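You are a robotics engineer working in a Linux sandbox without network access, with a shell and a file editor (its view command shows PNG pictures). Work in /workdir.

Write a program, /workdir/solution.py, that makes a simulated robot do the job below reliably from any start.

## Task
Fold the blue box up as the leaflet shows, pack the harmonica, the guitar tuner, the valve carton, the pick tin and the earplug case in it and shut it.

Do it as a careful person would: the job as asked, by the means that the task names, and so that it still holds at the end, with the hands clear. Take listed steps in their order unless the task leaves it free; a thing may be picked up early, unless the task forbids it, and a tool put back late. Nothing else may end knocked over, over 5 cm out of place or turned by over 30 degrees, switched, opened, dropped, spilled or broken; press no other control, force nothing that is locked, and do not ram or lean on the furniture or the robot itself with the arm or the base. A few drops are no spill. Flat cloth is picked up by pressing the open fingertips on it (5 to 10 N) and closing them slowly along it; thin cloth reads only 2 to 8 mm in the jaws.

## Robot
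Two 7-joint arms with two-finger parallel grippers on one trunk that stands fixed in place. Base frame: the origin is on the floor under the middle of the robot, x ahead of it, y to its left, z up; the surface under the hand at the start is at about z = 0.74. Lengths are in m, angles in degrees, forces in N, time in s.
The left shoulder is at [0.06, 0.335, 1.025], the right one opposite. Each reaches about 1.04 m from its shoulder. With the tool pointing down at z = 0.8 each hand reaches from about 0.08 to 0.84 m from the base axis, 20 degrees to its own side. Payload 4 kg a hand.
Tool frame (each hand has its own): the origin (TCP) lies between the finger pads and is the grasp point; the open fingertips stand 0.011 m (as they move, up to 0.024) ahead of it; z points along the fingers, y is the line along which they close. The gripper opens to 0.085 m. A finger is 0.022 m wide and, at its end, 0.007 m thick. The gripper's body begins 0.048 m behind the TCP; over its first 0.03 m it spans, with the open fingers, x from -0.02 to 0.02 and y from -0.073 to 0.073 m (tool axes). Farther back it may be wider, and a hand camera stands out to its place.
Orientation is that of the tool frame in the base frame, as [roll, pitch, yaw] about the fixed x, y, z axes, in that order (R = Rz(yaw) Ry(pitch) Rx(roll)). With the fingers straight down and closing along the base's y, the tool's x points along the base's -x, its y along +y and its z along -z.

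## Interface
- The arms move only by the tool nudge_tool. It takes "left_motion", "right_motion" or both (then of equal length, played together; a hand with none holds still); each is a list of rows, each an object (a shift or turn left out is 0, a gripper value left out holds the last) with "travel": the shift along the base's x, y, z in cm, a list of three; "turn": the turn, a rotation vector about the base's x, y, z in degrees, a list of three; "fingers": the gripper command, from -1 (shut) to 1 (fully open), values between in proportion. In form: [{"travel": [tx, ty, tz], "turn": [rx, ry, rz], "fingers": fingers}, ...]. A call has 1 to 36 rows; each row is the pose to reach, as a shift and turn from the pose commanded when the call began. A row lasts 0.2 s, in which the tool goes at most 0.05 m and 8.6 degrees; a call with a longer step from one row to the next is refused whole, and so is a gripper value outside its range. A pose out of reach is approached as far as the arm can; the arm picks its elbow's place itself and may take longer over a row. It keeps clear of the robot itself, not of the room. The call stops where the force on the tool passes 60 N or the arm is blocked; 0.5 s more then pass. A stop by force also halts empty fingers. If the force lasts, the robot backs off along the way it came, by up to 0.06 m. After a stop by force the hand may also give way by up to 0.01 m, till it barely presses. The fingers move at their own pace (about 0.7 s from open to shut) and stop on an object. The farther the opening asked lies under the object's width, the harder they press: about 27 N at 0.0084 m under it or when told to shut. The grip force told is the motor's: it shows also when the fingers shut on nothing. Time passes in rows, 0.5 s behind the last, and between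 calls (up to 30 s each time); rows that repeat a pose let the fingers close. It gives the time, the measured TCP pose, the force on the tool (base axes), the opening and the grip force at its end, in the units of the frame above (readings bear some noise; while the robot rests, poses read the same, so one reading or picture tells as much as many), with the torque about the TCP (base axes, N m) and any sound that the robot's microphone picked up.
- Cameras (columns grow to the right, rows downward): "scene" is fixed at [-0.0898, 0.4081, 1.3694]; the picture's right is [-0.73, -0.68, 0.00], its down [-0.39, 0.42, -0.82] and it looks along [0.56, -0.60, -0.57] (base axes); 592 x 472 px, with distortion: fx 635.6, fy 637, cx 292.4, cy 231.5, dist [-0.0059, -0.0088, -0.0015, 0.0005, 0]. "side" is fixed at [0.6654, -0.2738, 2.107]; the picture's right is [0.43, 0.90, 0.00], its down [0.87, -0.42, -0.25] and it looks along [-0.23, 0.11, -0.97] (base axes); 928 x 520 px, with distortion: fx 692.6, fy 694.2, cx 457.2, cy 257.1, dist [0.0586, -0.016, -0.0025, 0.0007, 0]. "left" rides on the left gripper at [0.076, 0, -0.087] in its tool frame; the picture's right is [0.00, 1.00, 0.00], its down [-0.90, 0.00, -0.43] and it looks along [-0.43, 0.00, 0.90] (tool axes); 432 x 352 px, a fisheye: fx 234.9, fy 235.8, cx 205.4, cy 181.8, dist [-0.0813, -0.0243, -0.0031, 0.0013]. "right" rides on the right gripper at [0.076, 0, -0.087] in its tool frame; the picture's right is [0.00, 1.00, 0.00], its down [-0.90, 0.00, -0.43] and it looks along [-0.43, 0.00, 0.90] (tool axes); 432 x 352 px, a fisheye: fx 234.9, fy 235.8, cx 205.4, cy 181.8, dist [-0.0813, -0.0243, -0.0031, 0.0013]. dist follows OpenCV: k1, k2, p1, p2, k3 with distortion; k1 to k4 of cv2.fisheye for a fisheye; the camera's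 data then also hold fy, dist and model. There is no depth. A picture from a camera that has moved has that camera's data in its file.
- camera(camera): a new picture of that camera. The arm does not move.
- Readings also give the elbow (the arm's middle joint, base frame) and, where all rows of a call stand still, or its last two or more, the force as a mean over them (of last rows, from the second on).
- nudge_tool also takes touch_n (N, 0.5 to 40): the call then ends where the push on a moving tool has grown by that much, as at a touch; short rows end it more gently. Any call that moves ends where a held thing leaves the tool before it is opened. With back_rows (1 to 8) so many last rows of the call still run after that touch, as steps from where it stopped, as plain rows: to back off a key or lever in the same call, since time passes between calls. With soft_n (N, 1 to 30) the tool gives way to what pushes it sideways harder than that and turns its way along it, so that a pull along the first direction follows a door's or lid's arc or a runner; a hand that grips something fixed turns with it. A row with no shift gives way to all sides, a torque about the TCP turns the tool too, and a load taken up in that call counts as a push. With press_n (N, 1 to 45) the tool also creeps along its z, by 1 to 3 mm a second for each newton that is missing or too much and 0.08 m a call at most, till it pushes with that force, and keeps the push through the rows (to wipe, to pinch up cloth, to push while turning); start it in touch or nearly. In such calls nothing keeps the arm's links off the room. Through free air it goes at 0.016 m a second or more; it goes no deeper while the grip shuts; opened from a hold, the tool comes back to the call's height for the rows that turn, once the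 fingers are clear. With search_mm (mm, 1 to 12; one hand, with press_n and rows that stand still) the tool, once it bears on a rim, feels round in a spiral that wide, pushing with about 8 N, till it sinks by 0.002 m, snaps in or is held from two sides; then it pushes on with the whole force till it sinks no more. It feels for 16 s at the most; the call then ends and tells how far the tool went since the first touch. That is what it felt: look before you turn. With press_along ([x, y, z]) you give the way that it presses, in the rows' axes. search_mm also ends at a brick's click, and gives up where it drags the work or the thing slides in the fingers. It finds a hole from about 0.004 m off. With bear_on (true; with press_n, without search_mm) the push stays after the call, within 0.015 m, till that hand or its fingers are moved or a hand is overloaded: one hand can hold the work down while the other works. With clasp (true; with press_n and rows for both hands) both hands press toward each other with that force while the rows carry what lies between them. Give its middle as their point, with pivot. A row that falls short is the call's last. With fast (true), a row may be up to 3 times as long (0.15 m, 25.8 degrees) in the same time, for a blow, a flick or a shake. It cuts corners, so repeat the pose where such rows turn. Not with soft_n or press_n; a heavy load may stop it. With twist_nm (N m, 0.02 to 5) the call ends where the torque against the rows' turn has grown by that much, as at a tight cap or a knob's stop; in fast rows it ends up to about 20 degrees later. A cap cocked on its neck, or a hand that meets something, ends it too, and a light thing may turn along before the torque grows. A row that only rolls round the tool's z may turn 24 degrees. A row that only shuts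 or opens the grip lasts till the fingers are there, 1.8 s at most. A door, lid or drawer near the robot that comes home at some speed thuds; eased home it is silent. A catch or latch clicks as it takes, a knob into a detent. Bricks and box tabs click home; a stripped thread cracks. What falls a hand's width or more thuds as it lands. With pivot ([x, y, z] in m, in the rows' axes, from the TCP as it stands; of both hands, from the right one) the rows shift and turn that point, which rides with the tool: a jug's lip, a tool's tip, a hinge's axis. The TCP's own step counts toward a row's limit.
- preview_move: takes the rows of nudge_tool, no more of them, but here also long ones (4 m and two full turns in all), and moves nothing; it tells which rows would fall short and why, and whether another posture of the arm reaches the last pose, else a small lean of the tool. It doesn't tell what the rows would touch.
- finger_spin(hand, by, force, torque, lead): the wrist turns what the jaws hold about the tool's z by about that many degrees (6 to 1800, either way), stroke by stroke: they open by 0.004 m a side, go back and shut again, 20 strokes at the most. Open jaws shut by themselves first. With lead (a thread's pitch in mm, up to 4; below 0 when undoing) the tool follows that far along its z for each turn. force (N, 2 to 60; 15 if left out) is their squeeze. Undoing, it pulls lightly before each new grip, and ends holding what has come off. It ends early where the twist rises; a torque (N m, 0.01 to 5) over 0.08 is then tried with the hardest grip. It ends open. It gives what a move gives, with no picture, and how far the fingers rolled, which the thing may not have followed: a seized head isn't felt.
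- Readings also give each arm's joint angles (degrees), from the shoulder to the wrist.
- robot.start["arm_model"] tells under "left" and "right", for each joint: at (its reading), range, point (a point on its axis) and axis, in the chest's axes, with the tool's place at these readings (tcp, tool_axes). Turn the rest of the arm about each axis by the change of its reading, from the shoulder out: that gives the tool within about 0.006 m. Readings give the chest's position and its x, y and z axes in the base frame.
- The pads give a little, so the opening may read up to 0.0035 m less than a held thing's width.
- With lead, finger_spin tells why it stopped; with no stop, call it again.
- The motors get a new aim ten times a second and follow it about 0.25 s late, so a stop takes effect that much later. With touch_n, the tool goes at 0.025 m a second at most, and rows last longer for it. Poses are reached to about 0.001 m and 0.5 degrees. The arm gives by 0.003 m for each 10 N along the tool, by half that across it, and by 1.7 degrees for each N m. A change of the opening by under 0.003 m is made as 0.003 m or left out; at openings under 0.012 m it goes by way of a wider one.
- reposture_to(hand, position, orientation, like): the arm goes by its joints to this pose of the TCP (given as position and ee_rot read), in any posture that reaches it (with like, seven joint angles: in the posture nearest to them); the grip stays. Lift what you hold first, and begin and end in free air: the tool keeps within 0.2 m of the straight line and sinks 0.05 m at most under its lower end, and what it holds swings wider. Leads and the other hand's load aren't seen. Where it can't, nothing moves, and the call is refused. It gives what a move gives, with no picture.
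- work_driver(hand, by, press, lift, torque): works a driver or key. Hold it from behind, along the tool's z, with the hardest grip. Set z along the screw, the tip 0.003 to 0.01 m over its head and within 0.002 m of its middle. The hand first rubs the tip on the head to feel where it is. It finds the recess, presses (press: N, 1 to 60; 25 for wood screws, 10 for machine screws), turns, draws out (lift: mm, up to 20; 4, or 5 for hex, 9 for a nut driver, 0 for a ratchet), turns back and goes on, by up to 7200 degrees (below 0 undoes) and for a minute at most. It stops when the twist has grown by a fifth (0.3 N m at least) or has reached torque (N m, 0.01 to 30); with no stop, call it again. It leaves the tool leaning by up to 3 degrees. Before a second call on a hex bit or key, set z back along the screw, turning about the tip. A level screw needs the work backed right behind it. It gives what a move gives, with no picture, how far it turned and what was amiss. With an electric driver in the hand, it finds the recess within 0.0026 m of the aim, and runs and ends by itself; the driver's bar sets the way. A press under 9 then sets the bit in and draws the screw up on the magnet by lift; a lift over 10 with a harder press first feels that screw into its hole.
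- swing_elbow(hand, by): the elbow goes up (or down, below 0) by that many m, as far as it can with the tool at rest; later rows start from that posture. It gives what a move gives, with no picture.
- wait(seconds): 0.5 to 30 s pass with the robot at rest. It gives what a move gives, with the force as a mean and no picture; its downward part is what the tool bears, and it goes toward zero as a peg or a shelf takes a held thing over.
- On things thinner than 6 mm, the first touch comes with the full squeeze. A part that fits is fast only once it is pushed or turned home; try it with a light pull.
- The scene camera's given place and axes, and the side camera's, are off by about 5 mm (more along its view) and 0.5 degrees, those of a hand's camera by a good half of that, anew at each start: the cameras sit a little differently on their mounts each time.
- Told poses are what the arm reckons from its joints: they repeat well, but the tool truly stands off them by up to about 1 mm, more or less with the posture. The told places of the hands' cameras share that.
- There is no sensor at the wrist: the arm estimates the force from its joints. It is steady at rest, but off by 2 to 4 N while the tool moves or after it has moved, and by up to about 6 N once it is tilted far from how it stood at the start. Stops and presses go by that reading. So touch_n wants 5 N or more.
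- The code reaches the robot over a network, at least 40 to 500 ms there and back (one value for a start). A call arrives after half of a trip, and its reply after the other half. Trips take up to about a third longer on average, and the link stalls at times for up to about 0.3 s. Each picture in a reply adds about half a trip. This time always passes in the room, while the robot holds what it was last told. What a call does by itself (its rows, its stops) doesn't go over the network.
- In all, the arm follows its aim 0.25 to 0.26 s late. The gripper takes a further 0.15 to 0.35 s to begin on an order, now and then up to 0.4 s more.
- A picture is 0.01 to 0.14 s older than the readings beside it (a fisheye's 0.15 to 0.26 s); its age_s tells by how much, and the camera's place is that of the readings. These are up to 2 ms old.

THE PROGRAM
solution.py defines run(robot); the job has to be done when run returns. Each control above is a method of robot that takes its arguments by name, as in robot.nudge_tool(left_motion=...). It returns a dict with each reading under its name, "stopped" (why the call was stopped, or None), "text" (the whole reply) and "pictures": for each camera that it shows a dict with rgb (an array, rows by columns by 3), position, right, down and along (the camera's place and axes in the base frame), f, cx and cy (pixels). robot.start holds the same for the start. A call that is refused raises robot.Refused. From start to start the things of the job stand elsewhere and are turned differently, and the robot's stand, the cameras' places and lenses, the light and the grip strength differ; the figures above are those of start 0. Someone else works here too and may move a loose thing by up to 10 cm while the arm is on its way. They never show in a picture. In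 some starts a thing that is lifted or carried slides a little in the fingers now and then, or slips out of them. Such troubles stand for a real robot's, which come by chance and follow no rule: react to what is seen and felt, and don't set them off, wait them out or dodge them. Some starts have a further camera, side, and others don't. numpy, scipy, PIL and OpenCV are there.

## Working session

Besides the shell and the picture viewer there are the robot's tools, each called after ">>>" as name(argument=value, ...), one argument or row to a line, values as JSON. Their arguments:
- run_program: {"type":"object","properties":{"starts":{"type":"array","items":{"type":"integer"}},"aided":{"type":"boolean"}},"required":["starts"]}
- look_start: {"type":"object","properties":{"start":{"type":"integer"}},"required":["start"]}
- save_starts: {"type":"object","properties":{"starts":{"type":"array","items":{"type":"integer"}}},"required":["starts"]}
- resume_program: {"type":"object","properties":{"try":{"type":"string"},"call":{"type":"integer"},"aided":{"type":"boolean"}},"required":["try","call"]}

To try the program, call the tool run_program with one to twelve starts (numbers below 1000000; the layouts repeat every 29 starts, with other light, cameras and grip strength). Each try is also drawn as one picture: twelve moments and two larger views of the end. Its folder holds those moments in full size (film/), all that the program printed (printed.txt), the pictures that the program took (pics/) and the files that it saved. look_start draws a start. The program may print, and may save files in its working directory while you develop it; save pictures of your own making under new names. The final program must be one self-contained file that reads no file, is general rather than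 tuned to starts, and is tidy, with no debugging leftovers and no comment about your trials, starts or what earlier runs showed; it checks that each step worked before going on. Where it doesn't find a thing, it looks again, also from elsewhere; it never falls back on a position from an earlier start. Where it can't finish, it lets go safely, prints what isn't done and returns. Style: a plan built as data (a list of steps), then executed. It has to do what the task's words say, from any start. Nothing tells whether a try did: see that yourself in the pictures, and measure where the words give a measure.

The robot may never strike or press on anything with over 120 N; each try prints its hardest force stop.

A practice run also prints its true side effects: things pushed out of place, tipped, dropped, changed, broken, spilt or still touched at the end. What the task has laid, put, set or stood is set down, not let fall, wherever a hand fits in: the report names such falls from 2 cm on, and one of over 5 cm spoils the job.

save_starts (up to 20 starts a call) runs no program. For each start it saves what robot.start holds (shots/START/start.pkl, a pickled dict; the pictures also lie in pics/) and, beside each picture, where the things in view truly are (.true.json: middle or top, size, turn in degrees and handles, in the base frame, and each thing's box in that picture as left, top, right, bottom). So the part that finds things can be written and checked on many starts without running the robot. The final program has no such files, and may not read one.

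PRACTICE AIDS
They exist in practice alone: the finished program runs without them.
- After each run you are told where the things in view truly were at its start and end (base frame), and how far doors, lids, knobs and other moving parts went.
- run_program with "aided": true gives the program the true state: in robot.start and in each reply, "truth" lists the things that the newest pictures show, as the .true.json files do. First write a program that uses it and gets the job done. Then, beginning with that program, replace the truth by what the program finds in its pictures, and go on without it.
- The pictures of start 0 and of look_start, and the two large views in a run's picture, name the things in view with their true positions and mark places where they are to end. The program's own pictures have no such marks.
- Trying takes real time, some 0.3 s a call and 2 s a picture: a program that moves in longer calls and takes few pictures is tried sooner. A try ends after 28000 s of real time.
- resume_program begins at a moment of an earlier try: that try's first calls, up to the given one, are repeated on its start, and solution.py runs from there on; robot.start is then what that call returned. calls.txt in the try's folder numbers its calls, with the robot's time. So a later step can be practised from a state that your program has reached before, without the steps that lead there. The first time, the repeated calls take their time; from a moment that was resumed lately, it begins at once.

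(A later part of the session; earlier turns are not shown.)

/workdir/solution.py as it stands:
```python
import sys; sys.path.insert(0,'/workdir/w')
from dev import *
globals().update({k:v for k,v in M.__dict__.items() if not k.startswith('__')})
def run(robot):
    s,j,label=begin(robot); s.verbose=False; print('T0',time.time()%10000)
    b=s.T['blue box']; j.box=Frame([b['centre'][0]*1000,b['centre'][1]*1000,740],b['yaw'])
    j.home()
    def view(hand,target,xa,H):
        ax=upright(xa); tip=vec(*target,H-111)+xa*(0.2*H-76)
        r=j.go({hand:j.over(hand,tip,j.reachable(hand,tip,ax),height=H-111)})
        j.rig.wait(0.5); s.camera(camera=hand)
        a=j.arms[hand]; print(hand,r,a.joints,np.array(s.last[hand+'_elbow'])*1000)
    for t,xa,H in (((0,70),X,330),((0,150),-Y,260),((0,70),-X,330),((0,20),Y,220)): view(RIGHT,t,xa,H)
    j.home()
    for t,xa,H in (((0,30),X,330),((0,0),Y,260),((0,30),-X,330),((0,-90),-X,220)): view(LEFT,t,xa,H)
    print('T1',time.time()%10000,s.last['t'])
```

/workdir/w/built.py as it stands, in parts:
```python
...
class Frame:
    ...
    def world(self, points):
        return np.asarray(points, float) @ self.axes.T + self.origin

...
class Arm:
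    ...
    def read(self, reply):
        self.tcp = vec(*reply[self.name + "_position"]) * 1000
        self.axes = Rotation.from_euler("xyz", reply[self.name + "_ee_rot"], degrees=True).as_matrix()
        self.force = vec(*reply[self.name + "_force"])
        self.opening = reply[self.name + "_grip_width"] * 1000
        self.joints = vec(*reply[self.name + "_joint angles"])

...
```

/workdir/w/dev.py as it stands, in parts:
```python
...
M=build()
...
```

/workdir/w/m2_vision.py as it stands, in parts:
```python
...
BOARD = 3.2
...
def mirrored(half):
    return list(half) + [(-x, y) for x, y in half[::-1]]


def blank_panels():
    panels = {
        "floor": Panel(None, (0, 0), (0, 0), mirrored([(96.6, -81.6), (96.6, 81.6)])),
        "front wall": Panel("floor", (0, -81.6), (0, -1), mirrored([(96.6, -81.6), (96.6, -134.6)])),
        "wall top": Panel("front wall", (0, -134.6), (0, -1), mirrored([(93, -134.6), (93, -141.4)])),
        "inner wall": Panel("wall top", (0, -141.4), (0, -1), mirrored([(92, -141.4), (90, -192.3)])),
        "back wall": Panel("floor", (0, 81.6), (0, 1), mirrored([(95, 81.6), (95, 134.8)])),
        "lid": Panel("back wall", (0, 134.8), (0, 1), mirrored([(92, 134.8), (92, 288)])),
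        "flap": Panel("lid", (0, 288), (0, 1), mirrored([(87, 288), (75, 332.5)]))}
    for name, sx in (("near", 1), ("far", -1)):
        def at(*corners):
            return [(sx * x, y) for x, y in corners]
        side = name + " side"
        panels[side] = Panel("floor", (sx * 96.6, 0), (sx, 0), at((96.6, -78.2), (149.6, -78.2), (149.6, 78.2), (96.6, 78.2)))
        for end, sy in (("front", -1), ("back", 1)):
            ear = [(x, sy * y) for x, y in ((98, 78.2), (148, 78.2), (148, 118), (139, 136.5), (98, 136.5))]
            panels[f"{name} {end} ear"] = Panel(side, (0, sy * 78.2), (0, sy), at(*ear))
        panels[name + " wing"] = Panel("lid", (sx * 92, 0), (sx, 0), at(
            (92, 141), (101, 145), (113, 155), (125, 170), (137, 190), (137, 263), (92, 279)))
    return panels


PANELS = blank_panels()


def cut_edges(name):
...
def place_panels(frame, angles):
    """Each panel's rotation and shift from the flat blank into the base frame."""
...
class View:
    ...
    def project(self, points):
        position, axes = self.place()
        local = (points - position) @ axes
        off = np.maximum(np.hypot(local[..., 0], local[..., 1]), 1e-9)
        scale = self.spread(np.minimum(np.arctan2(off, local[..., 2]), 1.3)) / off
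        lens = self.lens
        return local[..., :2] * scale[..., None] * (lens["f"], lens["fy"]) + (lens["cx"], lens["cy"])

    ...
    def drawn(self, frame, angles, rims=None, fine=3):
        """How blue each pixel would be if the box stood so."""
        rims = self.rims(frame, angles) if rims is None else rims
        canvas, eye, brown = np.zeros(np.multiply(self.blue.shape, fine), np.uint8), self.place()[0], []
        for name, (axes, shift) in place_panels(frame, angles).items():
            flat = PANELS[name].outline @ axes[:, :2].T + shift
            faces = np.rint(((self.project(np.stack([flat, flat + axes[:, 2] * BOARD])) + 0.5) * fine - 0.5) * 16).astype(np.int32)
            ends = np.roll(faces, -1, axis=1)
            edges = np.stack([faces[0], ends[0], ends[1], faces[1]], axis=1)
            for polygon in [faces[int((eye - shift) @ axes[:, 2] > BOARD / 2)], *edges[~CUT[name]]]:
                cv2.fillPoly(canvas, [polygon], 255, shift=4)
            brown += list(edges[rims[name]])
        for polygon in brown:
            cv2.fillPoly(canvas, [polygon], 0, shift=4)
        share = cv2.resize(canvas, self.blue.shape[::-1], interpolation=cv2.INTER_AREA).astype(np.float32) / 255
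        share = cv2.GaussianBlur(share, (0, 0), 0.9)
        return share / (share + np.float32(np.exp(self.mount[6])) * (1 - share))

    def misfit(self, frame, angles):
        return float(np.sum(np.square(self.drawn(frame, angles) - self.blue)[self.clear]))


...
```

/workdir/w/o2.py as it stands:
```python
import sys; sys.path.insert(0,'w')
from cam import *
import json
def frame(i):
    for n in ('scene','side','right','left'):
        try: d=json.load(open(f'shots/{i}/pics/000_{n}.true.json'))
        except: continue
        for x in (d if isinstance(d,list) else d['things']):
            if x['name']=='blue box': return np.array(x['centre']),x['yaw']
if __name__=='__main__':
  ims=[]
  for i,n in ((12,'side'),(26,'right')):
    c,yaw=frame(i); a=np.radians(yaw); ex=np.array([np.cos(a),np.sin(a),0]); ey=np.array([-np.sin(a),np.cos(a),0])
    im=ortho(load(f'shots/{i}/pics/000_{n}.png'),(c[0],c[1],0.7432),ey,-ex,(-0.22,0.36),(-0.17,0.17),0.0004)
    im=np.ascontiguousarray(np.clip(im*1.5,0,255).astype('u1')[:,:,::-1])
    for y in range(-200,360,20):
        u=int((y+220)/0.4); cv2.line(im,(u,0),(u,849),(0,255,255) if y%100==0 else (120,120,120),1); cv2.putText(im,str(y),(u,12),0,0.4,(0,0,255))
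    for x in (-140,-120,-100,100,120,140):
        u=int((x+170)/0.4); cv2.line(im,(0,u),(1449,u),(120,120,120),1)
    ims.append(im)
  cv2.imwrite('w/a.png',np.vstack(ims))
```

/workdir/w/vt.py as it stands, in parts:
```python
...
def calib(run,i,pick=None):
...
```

View /workdir/w/a.png

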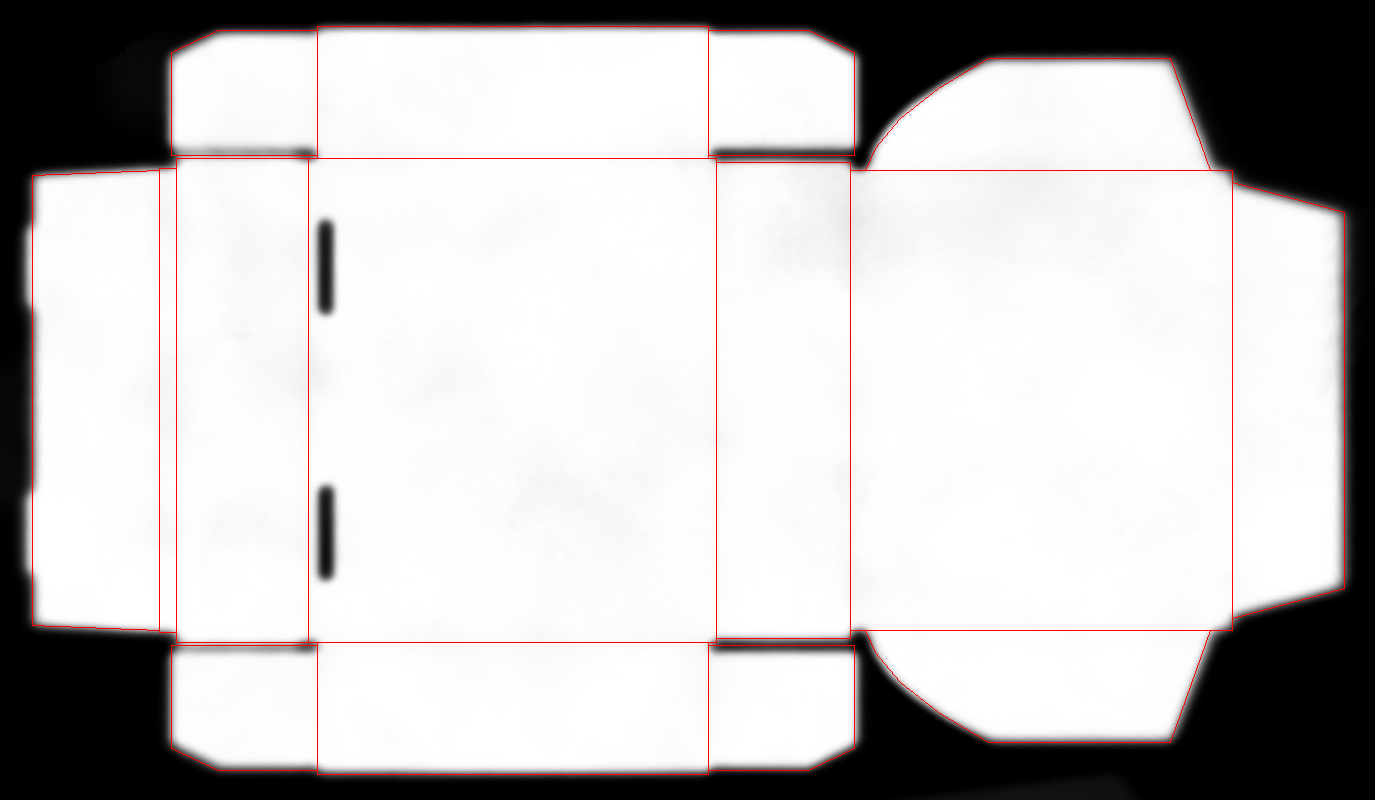

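View /workdir/w/b.png

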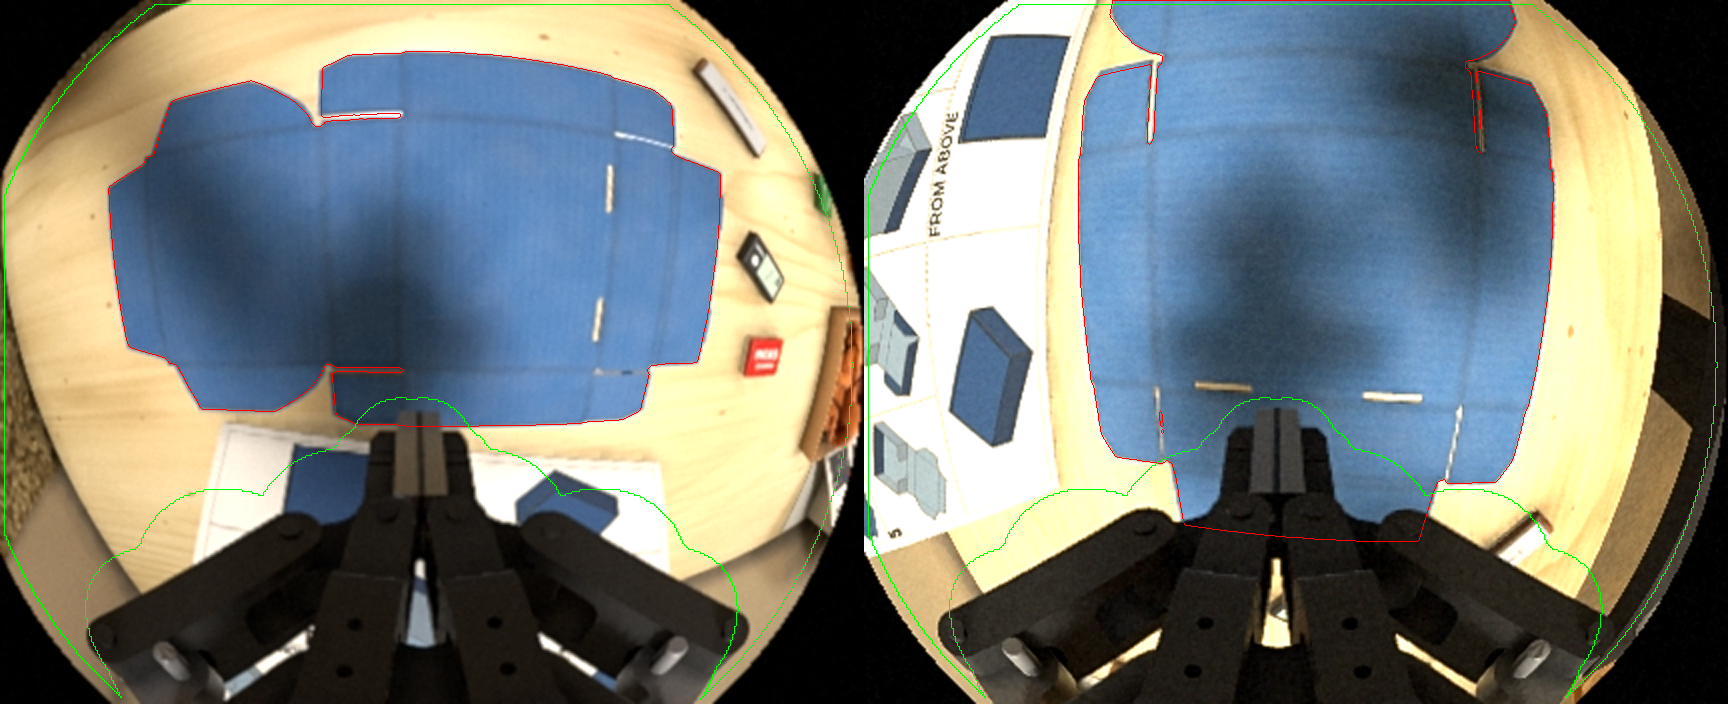

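```bash
cd /workdir; python3 - <<'E'
s=open('w/m2_vision.py').read()
s=s.replace("((98, 78.2), (148, 78.2), (148, 118), (139, 136.5), (98, 136.5))","((99.8, 78.2), (148, 78.2), (148, 119), (138.5, 137), (99.8, 137))")
s=s.replace("mirrored([(96.6, -81.6), (96.6, -134.6)])","mirrored([(98.2, -81.6), (98.2, -134.6)])")
s=s.replace("mirrored([(95, 81.6), (95, 134.8)])","mirrored([(96, 81.6), (96, 134.8)])")
s=s.replace("mirrored([(92, -141.4), (90, -192.3)])","mirrored([(92.5, -141.4), (90, -192.8)])")
s=s.replace('''        for polygon in brown:
            cv2.fillPoly(canvas, [polygon], 0, shift=4)''','''        if angles.get("front wall", 0) < 20:
            brown += list(pixels(frame.world(SLOTS)))
        for polygon in brown:
            cv2.fillPoly(canvas, [polygon], 0, shift=4)''')
s=s.replace('''        for name, (axes, shift) in place_panels(frame, angles).items():
            flat =''','''
        def pixels(points):
            return np.rint(((self.project(points) + 0.5) * fine - 0.5) * 16).astype(np.int32)
        for name, (axes, shift) in place_panels(frame, angles).items():
            flat =''')
s=s.replace("np.rint(((self.project(np.stack([flat, flat + axes[:, 2] * BOARD])) + 0.5) * fine - 0.5) * 16).astype(np.int32)","pixels(np.stack([flat, flat + axes[:, 2] * BOARD]))")
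s=s.replace("PANELS = blank_panels()\n","PANELS = blank_panels()\nSLOTS = vec(*[[(sx * x, y, BOARD) for x, y in ((35, -77), (71.5, -77), (71.5, -72.4), (35, -72.4))] for sx in (1, -1)])\n")
open('w/m2_vision.py','w').write(s)
E
cat > w/q.py <<'E'
from vt import *
base={n:p.outline.copy() for n,p in PANELS.items()}; S=SLOTS.copy()
for sc in (1.0,0.994,0.988):
    for n,p in PANELS.items(): p.outline=base[n]*sc
    M.SLOTS[...,:2]=S[...,:2]*sc
    print(sc)
    for i in (3,10,20):
        views,fr=calib('043',i); print('    misfit',round(sum(v.misfit(fr,{}) for v in views)))
E
python3 w/q.py
```

```text
1.0
3 [0.19 1.01] -0.29 {'left': array([-1.05,  0.82, -0.3 , -0.1 , -0.05, -0.18,  0.15]), 'right': array([-1.55,  0.99, -2.14, -0.07, -0.04, -0.02,  0.04])} 3.8
    misfit 24693
10 [-1.23  0.85] 0.6 {'left': array([ 2.17,  0.49, -3.16, -0.02,  0.17,  0.1 ,  0.72]), 'right': array([ 0.65,  1.49, -5.08, -0.02, -0.03, -0.11,  0.28])} 4.2
    misfit 5934
20 [-1.14 -0.96] -0.13 {'left': array([ 1.49,  0.55, -2.98,  0.01,  0.07,  0.14,  0.02]), 'right': array([ 0.73, -0.35, -4.96,  0.04,  0.19, -0.06,  0.04])} 3.9
    misfit 14329
0.994
3 [0.16 0.82] -0.27 {'left': array([-0.61,  0.49,  1.17, -0.1 , -0.07, -0.18,  0.13]), 'right': array([-1.41,  0.51, -0.79, -0.08, -0.05, -0.05, -0.05])} 3.9
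    misfit 24641
10 [-1.27  0.68] 0.58 {'left': array([ 2.48,  0.1 , -1.83, -0.03,  0.14,  0.13,  0.62]), 'right': array([ 0.65,  1.02, -3.64, -0.04, -0.04, -0.1 ,  0.22])} 3.8
    misfit 5923
20 [-1.17 -1.05] -0.13 {'left': array([ 1.64,  0.31, -1.54,  0.03,  0.07,  0.14, -0.02]), 'right': array([ 0.9 , -0.74, -3.5 ,  0.03,  0.16, -0.07, -0.02])} 3.8
    misfit 14325
0.988
3 [0.17 0.61] -0.27 {'left': array([-0.21,  0.01,  2.63, -0.12, -0.1 , -0.2 ,  0.1 ]), 'right': array([-1.42, -0.06,  0.6 , -0.12, -0.06, -0.06, -0.09])} 3.7
    misfit 24680
10 [-1.28  0.51] 0.59 {'left': array([ 2.41, -0.22, -0.39, -0.02,  0.17,  0.13,  0.55]), 'right': array([ 0.59,  0.68, -2.18, -0.03, -0.03, -0.1 ,  0.19])} 3.7
    misfit 6080
20 [-1.21 -1.19] -0.11 {'left': array([ 1.9 , -0.13,  0.09,  0.03,  0.05,  0.14, -0.01]), 'right': array([ 0.99, -1.23, -2.03,  0.  ,  0.15, -0.09, -0.03])} 3.7
    misfit 14416
```

```bash
cd /workdir; for r in 021 024 025 026; do echo "#### $r"; tail -n +6 runs/${r}_start1/solution.py | cut -c1-200; done; grep -h "==" runs/021_start1/printed.txt runs/024_start1/printed.txt| cut -c1-150; cut -c1-170 runs/025_start1/printed.txt | tail -32;  cut -c1-190 runs/026_start1/printed.txt | tail -12; cut -c1-220 runs/027_start1/printed.txt | tail -16
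```

```text
#### 021
    def look(): s.camera(camera='side'); j.box=s.true_frame()
    def clear(): j.go({h:[(j.tip(h)*[1,1,0]+Z*110,),(j.tip(h)*[1,1,0]+Z*110+Y*(60 if h==RIGHT else -60),)] for h in HANDS}); look()
    s.verbose=False
    if label is None:
        j.box=s.true_frame(); j.home()
    def side(sg,pusher,holder,hy):
        out=X*sg; hinge=vec(96.6*sg,0,0); ax=upright(X,out[:2]*2)
        j.go({holder:j.hold_path(holder,(-25*sg,35*hy),upright(-X,(-8*sg,25*hy))),pusher:j.edge_path(pusher,hinge,out,53,ax)})
        j.bear(holder,40)
        j.fold_flap(pusher,hinge,out,53,153,25,ax)
    side(1,LEFT,RIGHT,1); clear(); s.mark('near')
    side(-1,RIGHT,LEFT,-1); look(); s.mark('far')
    j.fold_ear(RIGHT,-1,1,152,8,upright(-X)); look()
    j.fold_ear(RIGHT,1,1,152,8,upright(-X)); look(); s.mark('ear2'); clear()
    j.go({RIGHT:j.hold_path(RIGHT,(0,30),upright(-X,(0,25)))}); j.bear(RIGHT,40)
    j.fold_ear(LEFT,-1,-1,152,8,upright(-X)); look()
    j.fold_ear(LEFT,1,-1,152,8,upright(-X)); look(); s.mark('ears')
    s.verbose=True
    ax=upright(Y,(0,-2))
    j.go({LEFT:j.edge_path(LEFT,vec(0,-140,0),-Y,52,ax)}); s.camera(camera='side'); s.camera(camera='scene'); s.camera(camera='left')
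    j.raise_front(LEFT,ax); look(); s.camera(camera='scene'); s.mark('front')
    j.roll_front(LEFT,-X)
    j.go({LEFT:[(None,None,40)]*3+[(j.tip(LEFT)+Z*70,)]}); look(); s.camera(camera='left'); s.mark('roll')
#### 024
    def look(): s.camera(camera='side'); j.box=s.true_frame()
    ax=upright(Y,(0,-2)); s.verbose=False
    j.nudge_side(LEFT,1,upright(-X)); j.nudge_side(LEFT,-1,upright(-X))
    j.go({LEFT:j.edge_path(LEFT,vec(0,-140,0),-Y,52,ax)}); s.camera(camera='side'); s.camera(camera='scene'); s.camera(camera='left')
    s.mark('nudged'); s.verbose=True
    j.crease_roll(LEFT,ax); look(); s.camera(camera='scene'); s.mark('creased')
    j.raise_front(LEFT,ax); look(); s.mark('front')
    j.roll_front(LEFT,-X)
    j.go({LEFT:[(None,None,40)]*3+[(j.tip(LEFT)+Z*70,)]}); look(); s.camera(camera='left'); s.mark('roll')
#### 025
    def look(): s.camera(camera='side'); j.box=s.true_frame()
    look()
    j.roll_front(LEFT,-X)
    for k in range(2): j.rig.wait(3)
    s.camera(camera='scene');s.camera(camera='left'); look()
    for k in range(3):
        j.go({LEFT:[(vec(0,-74,30),upright(-X),28)]*3}); 
        j.go({LEFT:[(vec(0,-77,30),upright(-X),14),(vec(0,-78,26),upright(-X),0)]+[(None,None,0)]*4}); j.rig.wait(2)
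    s.camera(camera='scene');s.camera(camera='left'); look(); s.mark('pinched')
    j.go({LEFT:[(None,None,40)]*3+[(j.tip(LEFT)+Z*70,)]}); look(); s.camera(camera='left'); s.mark('roll')
#### 026
    def look(): s.camera(camera='side'); j.box=s.true_frame()
    look()
    for k in range(5):
        j.go({LEFT:[(j.aim(LEFT)-Z*6,)]},step=3)
    j.rig.wait(2)
    s.camera(camera='scene');s.camera(camera='left'); look(); s.mark('pushed')
    j.go({LEFT:[(None,None,40)]*3+[(j.tip(LEFT)+Z*70,)]}); look(); s.camera(camera='left'); s.mark('roll')
== near: call 20 t=70 wall=69 rbe=-8 rfe=-8 rs=86
== far: call 36 t=124 wall=129 lbe=-13 lfe=-13 ls=87 rfe=-8 rs=86
== ear2: call 46 t=161 wall=175 lfe=-13 ls=82 rbe=89 rfe=-8 rs=80
== ears: call 60 t=203 wall=228 lbe=88 ls=81 rbe=89 rfe=88 rs=80
== front: call 82 t=240 wall=286 fw=21 iw=64 lbe=88 ls=88 rbe=89 rfe=87 rs=86 wt=7
== roll: call 93 t=259 wall=315 fw=18 iw=73 lbe=88 lfe=86 ls=88 rbe=89 rfe=88 rs=86
== nudged: call 68 t=218 wall=20 ls=88 rfe=88 rs=86
== creased: call 84 t=247 wall=54 iw=91 ls=88 rfe=88 rs=86 wt=4
== front: call 93 t=265 wall=75 fw=41 iw=92 lfe=86 ls=87 rfe=88 wt=3
== roll: call 104 t=284 wall=100 fw=52 iw=92 ls=87 rfe=88 rs=86 wt=13
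resumed after front
95  L[  0.2 -97.5  52.4] F[ 1  0 -1] w85.3 box[-0.4  0.2]-0 fw=41 iw=92 lfe=86 ls=87 rfe=88 wt=3
96  L[ -0.  -53.2  69.8] F[ 1 -2 -2] w85.3 box[-0.4  0.2]-0 fw=88 iw=92 lfe=89 ls=87 rfe=89 wt=3
97  L[  0.8 -64.4  52. ] F[ 2 -2  0] w45.1 box[-0.4  0.2]-0 fw=88 iw=92 lfe=89 ls=87 rfe=89 wt=3
98  L[  0.6 -63.4  48. ] F[ 1 -2  0] w41.6 box[-0.4  0.2]-0 fw=90 iw=95 lfe=90 ls=87 rfe=90 wt=4
99  L[ -0.3 -64.6  42.4] F[ 1 -3  2] w36.3 box[-0.4  0.2]-0 fw=90 iw=110 lfe=90 ls=86 rfe=90 wt=5
100  L[ -0.3 -70.4  36.4] F[ 1 -4  7] w27.9 box[-0.4  0.2]-0 fw=90 iw=130 lfe=90 ls=86 rfe=90 wt=7
101  L[ -0.5 -73.   35.7] F[ 3 -4 13] w24.8 box[-0.4  0.2]-0 fw=90 iw=130 lfe=90 rfe=90 rs=86 wt=15
102  L[ -0.8 -74.5  33.8] F[ 2  1 15] w17.2 box[-0.4  0.2]-0 fw=90 iw=128 lfe=90 rfe=90 rs=87 wt=28
103  box[-0.4  0.2]-0 fw=91 iw=124 lfe=90 rfe=90 rs=88 wt=54
104  box[-0.4  0.2]-0 fw=90 iw=121 lfe=90 rfe=90 rs=88 wt=58
108  L[  0.6 -73.1  30.6] F[0 2 2] w28.3 box[-0.1  0.3]-0 fw=88 iw=110 lfe=89 ls=88 rfe=89 wt=36
109  L[  0.  -77.9  26. ] F[-1  2  0] w10.1 box[-0.1  0.3]-0 fw=91 iw=125 lfe=90 rfe=90 rs=88 wt=52
110  box[-0.1  0.3]-0 fw=90 iw=122 lfe=90 rfe=90 rs=88 wt=58
111  L[  0.5 -72.6  30.9] F[2 3 1] w27.9 box[-0.1  0.3]-0 fw=88 iw=110 lfe=89 rfe=89 rs=88 wt=36
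112  L[  0.1 -78.1  27. ] F[2 1 4] w10.1 box[-0.1  0.3]-0 fw=91 iw=125 lfe=90 rfe=90 rs=88 wt=52
113  box[-0.1  0.3]-0 fw=90 iw=122 lfe=90 rfe=90 rs=88 wt=58
114  L[ -0.4 -73.1  30.8] F[-3  2  0] w27.9 box[-0.1  0.3]-0 fw=88 iw=110 lfe=89 rfe=89 rs=88 wt=37
115  L[  0.9 -77.8  28.7] F[0 0 6] w10.1 box[-0.1  0.3]-0 fw=91 iw=125 lfe=90 rfe=90 rs=89 wt=51
116  box[-0.1  0.3]-0 fw=90 iw=122 lfe=90 rfe=90 rs=89 wt=58
== pinched: call 119 t=307 wall=70 fw=90 iw=121 lfe=90 rfe=90 rs=89 wt=58
120  L[  1.7 -78.5  97.1] F[0 0 1] w39.9 box[0.4 0.3]-0 fw=52 iw=89 ls=88 rfe=87 rs=87 wt=29
== roll: call 122 t=311 wall=79 fw=52 iw=89 ls=88 rfe=87 rs=87 wt=29
resumed after pinched
121  L[  1.2 -78.8  28. ] F[ 2 -2 14] w9.2 box[0.4 0.3]-0 fw=90 iw=121 lfe=90 rfe=90 rs=89 wt=58
122  L[  1.2 -78.7  27.9] F[ 5 -6 24] w9.2 box[0.4 0.3]-0 fw=90 iw=121 lfe=90 rfe=90 rs=89 wt=59
123  L[  1.1 -78.7  27.8] F[ 7 -9 35] w9.2 box[0.4 0.3]-0 fw=90 iw=120 lfe=90 rfe=90 rs=89 wt=59
124  L[  0.3 -78.4  24.2] F[  7 -11  38] w9.2 box[0.4 0.3]-0 fw=90 iw=120 lfe=90 rfe=90 rs=89 wt=60
125  L[ -1.  -78.5  19.1] F[  7 -11  38] w9.2 box[0.4 0.3]-0 fw=90 iw=120 lfe=90 rfe=90 rs=89 wt=60
126  box[0.4 0.3]-0 fw=90 iw=119 lfe=90 rfe=90 rs=89 wt=60
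== pushed: call 129 t=316 wall=17 fw=90 iw=119 lfe=90 rfe=90 rs=89 wt=60
130  L[ -1.1 -77.7  89.6] F[0 1 1] w39.9 box[0.4 0.3]-0 fw=53 iw=88 lfe=86 ls=88 rs=87 wt=30
== roll: call 132 t=320 wall=24 fw=53 iw=88 lfe=86 ls=88 rs=87 wt=30
resumed after pinched
121  R[ 68.6 -82.7  72.6] F[ 4  3 -1] box[-2.7 -1.5]-0/tilt1 bw=-1 fw=90 iw=121 lfe=90 ls=89 rs=89 wt=59
122  L[ -2.3 -80.1  27.7] F[-1 -4  6] w9.2 R[ 69.  -84.1  69.3] F[7 2 1] box[-3.7 -1.4]-0 fw=90 iw=120 lfe=90 ls=89 rs=89 wt=59
123  L[ -2.6 -78.7  27.8] F[-1  0  8] w9.2 R[ 69.1 -85.3  64.7] F[7 0 1] box[-4.6 -0.3]1 fw=90 iw=120 lfe=90 ls=89 rs=89 wt=59
124  L[ -2.6 -78.8  27.7] F[-2 -1 13] w9.2 R[ 68.9 -85.6  64.2] F[ 8  1 10] box[-4.6 -0.3]1 fw=90 iw=120 lfe=90 ls=89 rs=89 wt=59
125  L[ -2.6 -78.9  27.6] F[ 1 -3 17] w9.2 R[ 69.3 -85.4  63.7] F[ 7  3 17] box[-4.6 -0.3]1 fw=90 iw=120 lfe=90 ls=89 rs=89 wt=60
126  L[ -2.9 -78.9  27.1] F[ 0 -5 18] w9.2 R[ 69.4 -85.1  63.2] F[ 8  6 27] box[-4.6 -0.3]-0/tilt1 bw=-1 fw=90 iw=119 lfe=90 ls=89 rs=89 wt=60
127  L[ -2.9 -79.   26.6] F[ 0 -5 20] w9.2 R[ 69.2 -84.8  62.6] F[ 7  5 39] box[-4.6 -0.3]-0/tilt1 bw=-1 fw=90 iw=117 lfe=90 ls=89 rs=89 wt=63
128  L[ -2.9 -78.9  23.9] F[-2 -6 20] w9.7 R[ 69.1 -83.6  60. ] F[ 9  7 46] box[-4.6 -0.3]-0/tilt1 bw=-1 fw=90 iw=96 lfe=90 ls=89 rs=89 wt=85 heard: click, click
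129  box[-3.6 -0.4]-0/tilt1 bw=-1 fw=90 iw=89 lfe=90 ls=89 rs=89 wt=91
== pushed: call 132 t=322 wall=27 bw=-1 fw=90 iw=88 lfe=90 ls=90 rs=90 wt=92
133  R[ 60.    0.2 119.6] F[ 3 -2 -3] box[-0.5  1.6]-0 fw=90 iw=88 lfe=90 ls=90 rs=90 wt=93
134  L[  0.1 -77.1  93.3] F[0 0 0] w40.3 box[-0.6  0.6]-0 fw=90 iw=88 lfe=90 ls=90 rs=90 wt=91
== roll: call 136 t=327 wall=33 fw=90 iw=88 lfe=90 ls=90 rs=90 wt=91
```

```bash
cd /workdir; ls; ls w; wc -l w/*.py; cat w/m1_rig.py
```

```text
pics
runs
shots
solution.py
start0
w
__pycache__
a.png
b.png
blank.npy
built.py
c.png
cam.py
close_ok.py
d.png
dev.py
fitk.py
fitk2.py
lg.py
lib.py
logs
m1_rig.py
m2_vision.py
m3_job.py
mont.py
o2.py
orth.py
p.sh
q.py
states
swv.py
tr.py
vt.py
  691 w/built.py
   28 w/cam.py
   31 w/close_ok.py
   68 w/dev.py
   33 w/fitk.py
   33 w/fitk2.py
    6 w/lg.py
   85 w/lib.py
  233 w/m1_rig.py
  218 w/m2_vision.py
  240 w/m3_job.py
   15 w/mont.py
   21 w/o2.py
   22 w/orth.py
    8 w/q.py
   13 w/swv.py
    9 w/tr.py
   41 w/vt.py
 1795 total
"""Folds a roll-end mailer box from its flat blank, packs five things in it and shuts it.

Lengths are in mm and angles in degrees. The box frame has its origin on the table under
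the middle of the box's floor, x toward the near side wall, y toward the lid and z up.
"""
import cv2
import numpy as np
from scipy.optimize import least_squares
from scipy.spatial.transform import Rotation

LEFT, RIGHT = "left", "right"
HANDS = (LEFT, RIGHT)
X, Y, Z = np.eye(3)


class Failed(Exception):
    """A step could not be done."""


def vec(*values):
    return np.array(values, float)


def unit(v):
    return np.asarray(v, float) / np.linalg.norm(v)


def sin(degrees):
    return np.sin(np.radians(degrees))


def cos(degrees):
    return np.cos(np.radians(degrees))


def wrap(degrees, period=360.0):
    return (degrees + period / 2) % period - period / 2


def turn(axis, degrees):
    return Rotation.from_rotvec(unit(axis) * np.radians(degrees)).as_matrix()


def rotvec(matrix):
    return Rotation.from_matrix(matrix).as_rotvec(degrees=True)


def from_rotvec(degrees):
    return Rotation.from_rotvec(degrees, degrees=True).as_matrix()


def upright(x_axis, lean=(0, 0)):
    """Tool axes for fingers that point down, the wrist leaning by the given (x, y) degrees."""
    x_axis = unit(x_axis)
    axes = np.column_stack([x_axis, np.cross(-Z, x_axis), -Z])
    return from_rotvec(np.cross(Z, vec(lean[0], lean[1], 0))) @ axes


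def heading_and_lean(axes):
    """The inverse of upright."""
    up = -axes[:, 2]
    lean = up[:2] / max(np.linalg.norm(up[:2]), 1e-9) * np.degrees(np.arccos(np.clip(up[2], -1, 1)))
    x_axis = from_rotvec(-np.cross(Z, vec(*lean, 0))) @ axes[:, 0]
    return np.degrees(np.arctan2(x_axis[1], x_axis[0])), lean


class Frame:
    """A place and heading on the table."""

    def __init__(self, origin, yaw):
        self.origin, self.yaw, self.axes = vec(*origin), float(yaw), turn(Z, yaw)

    def world(self, points):
        return np.asarray(points, float) @ self.axes.T + self.origin

    def local(self, points):
        return (np.asarray(points, float) - self.origin) @ self.axes

    def moved(self, shift, yaw=0.0):
        return Frame(self.world(vec(shift[0], shift[1], 0)), self.yaw + yaw)


# ---------------------------------------------------------------------------- the robot

FULL_OPENING = 85.0
FINGER_HALF_WIDTH = 11.0
FINGER_THICKNESS = 7.0
TIP_TO_WRIST = 333.0
WRIST_REACH = (262.0, 705.0)
JOINT_GIVE = vec(1.07, 1.07, 1.07, 1.07, 1.5, 1.5, 1.5)  # mrad for each N m
SLACK_ROLL = {LEFT: -15.0, RIGHT: 18.0}  # the tool's heading, against the arm's, with the last joint centred


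def tip_ahead(opening):
    """How far the fingertips stand ahead of the TCP."""
    return np.sqrt(57.5 ** 2 - (opening / 2 - 5.6) ** 2) - 33.0


class Arm:
    """One arm's commanded pose, last readings and kinematics, in the base frame."""

    def __init__(self, name, start):
        self.name = name
        self.model = start["arm_model"][name]
        self.shoulder = (vec(*start["chest position"]) + self.model["point"][1]) * 1000
        self.read(start)
        self.aim_tcp, self.aim_axes, self.aim_opening = self.tcp, self.axes, min(self.opening, FULL_OPENING)

    def read(self, reply):
        self.tcp = vec(*reply[self.name + "_position"]) * 1000
        self.axes = Rotation.from_euler("xyz", reply[self.name + "_ee_rot"], degrees=True).as_matrix()
        self.force = vec(*reply[self.name + "_force"])
        self.opening = reply[self.name + "_grip_width"] * 1000
        self.joints = vec(*reply[self.name + "_joint angles"])

    @property
    def tip(self):
        return self.tcp + self.axes[:, 2] * tip_ahead(self.opening)

    @property
    def aim_tip(self):
        return self.aim_tcp + self.aim_axes[:, 2] * tip_ahead(self.aim_opening)

    def give(self, force):
        """How far the fingertip yields to a force on it, in the arm's present posture."""
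        points, axes = np.vstack([self.model["point"], self.model["tcp"]]), np.array(self.model["axis"], float)
        for k, angle in enumerate(self.joints - self.model["at"]):
            spin = turn(axes[k], angle)
            points[k + 1:] = points[k] + (points[k + 1:] - points[k]) @ spin.T
            axes[k + 1:] = axes[k + 1:] @ spin.T
        levers, along = np.cross(axes, points[-1] - points[:-1]), self.axes[:, 2]
        return levers.T @ (JOINT_GIVE * (levers @ force)) + 0.11 * force + 0.2 * along * (along @ force)

    def stretch(self, tip, axes):
        """The distance from the shoulder to the wrist."""
        return np.linalg.norm(tip - axes[:, 2] * TIP_TO_WRIST - self.shoulder)

    def slack_heading(self, tip, axes):
        out = tip - axes[:, 2] * TIP_TO_WRIST - self.shoulder
        return np.degrees(np.arctan2(out[1], out[0])) + SLACK_ROLL[self.name]

    def roll(self, tip, axes):
        """About how far the last joint stands off the middle of its range."""
        return wrap(heading_and_lean(axes)[0] - self.slack_heading(tip, axes))

    def within_reach(self, tip, axes, about=None):
        """The given tool axes, tilted (about an axis, if one is given) no more than the wrist needs."""
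        about = np.cross(Z, tip - self.shoulder) if about is None else about
        options = [turn(about, sign * angle) @ axes for angle in range(0, 41) for sign in (1, -1)]
        stretches = np.array([self.stretch(tip, option) for option in options])
        return options[np.argmin(np.abs(stretches - np.clip(stretches, *WRIST_REACH)))]

    def halfway(self, first, second):
        """The pose between two others by which the last joint keeps off its stop."""
        lean = (heading_and_lean(first[1])[1] + heading_and_lean(second[1])[1]) / 2
        a, b = (self.slack_heading(*pose) + self.roll(*pose) for pose in (first, second))
        tip, middle = (first[0] + second[0]) / 2, (a + b) / 2
        return tip, self.within_reach(tip, upright(vec(cos(middle), sin(middle), 0), lean))


class Rig:
    """Moves the fingertips along paths. A waypoint is (tip, tool axes, opening); None keeps a value."""

    def __init__(self, robot):
        self.robot = robot
        self.arms = {name: Arm(name, robot.start) for name in HANDS}
        self.sounds = []

    def call(self, control, **arguments):
        reply = getattr(self.robot, control)(**arguments)
        if LEFT + "_position" in reply:
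            for arm in self.arms.values():
                arm.read(reply)
        self.sounds += [line for line in reply["text"].splitlines() if line.startswith("heard")]
        return reply

    def wait(self, seconds):
        self.call("wait", seconds=seconds)

    def reposture(self, hand, tip, axes, like):
        arm = self.arms[hand]
        tcp = tip - axes[:, 2] * tip_ahead(arm.aim_opening)
        self.call("reposture_to", hand=hand, position=(tcp / 1000).tolist(), like=list(like),
                  orientation=Rotation.from_matrix(axes).as_euler("xyz", degrees=True).tolist())
        arm.aim_tcp, arm.aim_axes = arm.tcp, arm.axes

    def rows(self, hand, path, step):
        arm = self.arms[hand]
        tcp, axes, opening = arm.aim_tcp, arm.aim_axes, arm.aim_opening
        rows = []
        for waypoint in path:
            tip, new_axes, new_opening = (list(waypoint) + [None, None])[:3]
            new_axes = axes if new_axes is None else new_axes
            opening = opening if new_opening is None else new_opening
            ahead = tip_ahead(opening)
            start = tcp + axes[:, 2] * ahead
            tip = start if tip is None else tip
            spin = rotvec(new_axes @ axes.T)
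            length = np.linalg.norm(tip - start) + np.radians(np.linalg.norm(spin)) * ahead
            count = max(1, int(np.ceil(max(length / step, np.linalg.norm(spin) / 8.0))))
            for part in np.arange(1, count + 1) / count:
                row_axes = from_rotvec(spin * part) @ axes
                rows.append((start + (tip - start) * part - row_axes[:, 2] * ahead, row_axes, opening))
            tcp, axes = rows[-1][:2]
        return rows

    def move(self, paths, step=45.0, **options):
        """Plays the hands' paths together. Returns why the motion stopped early, or None."""
        rows = {hand: self.rows(hand, path, step) for hand, path in paths.items()}
        count = max(map(len, rows.values()))
        for first in range(0, count, 36):
            parts = {hand: [r[min(k, len(r) - 1)] for k in range(first, min(first + 36, count))]
                     for hand, r in rows.items()}
            motions = {hand + "_motion": [self.row(self.arms[hand], *row) for row in part]
                       for hand, part in parts.items()}
            reply = self.call("nudge_tool", **motions, **options)
            stopped = reply["stopped"] or ("out of reach" if "out of reach" in reply["text"] else None)
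            for hand, part in parts.items():
                arm = self.arms[hand]
                arm.aim_tcp, arm.aim_axes, arm.aim_opening = part[-1]
            if stopped:
                for hand, arm in self.arms.items():
                    if reply["stopped"] or hand + " hand out of reach" in reply["text"]:
                        arm.aim_tcp, arm.aim_axes = arm.tcp, arm.axes
                return stopped
        return None

    @staticmethod
    def row(arm, tcp, axes, opening):
        return {"travel": ((tcp - arm.aim_tcp) / 10).tolist(),
                "turn": rotvec(axes @ arm.aim_axes.T).tolist(),
                "fingers": float(np.clip(2 * opening / FULL_OPENING - 1, -1, 1))}
```

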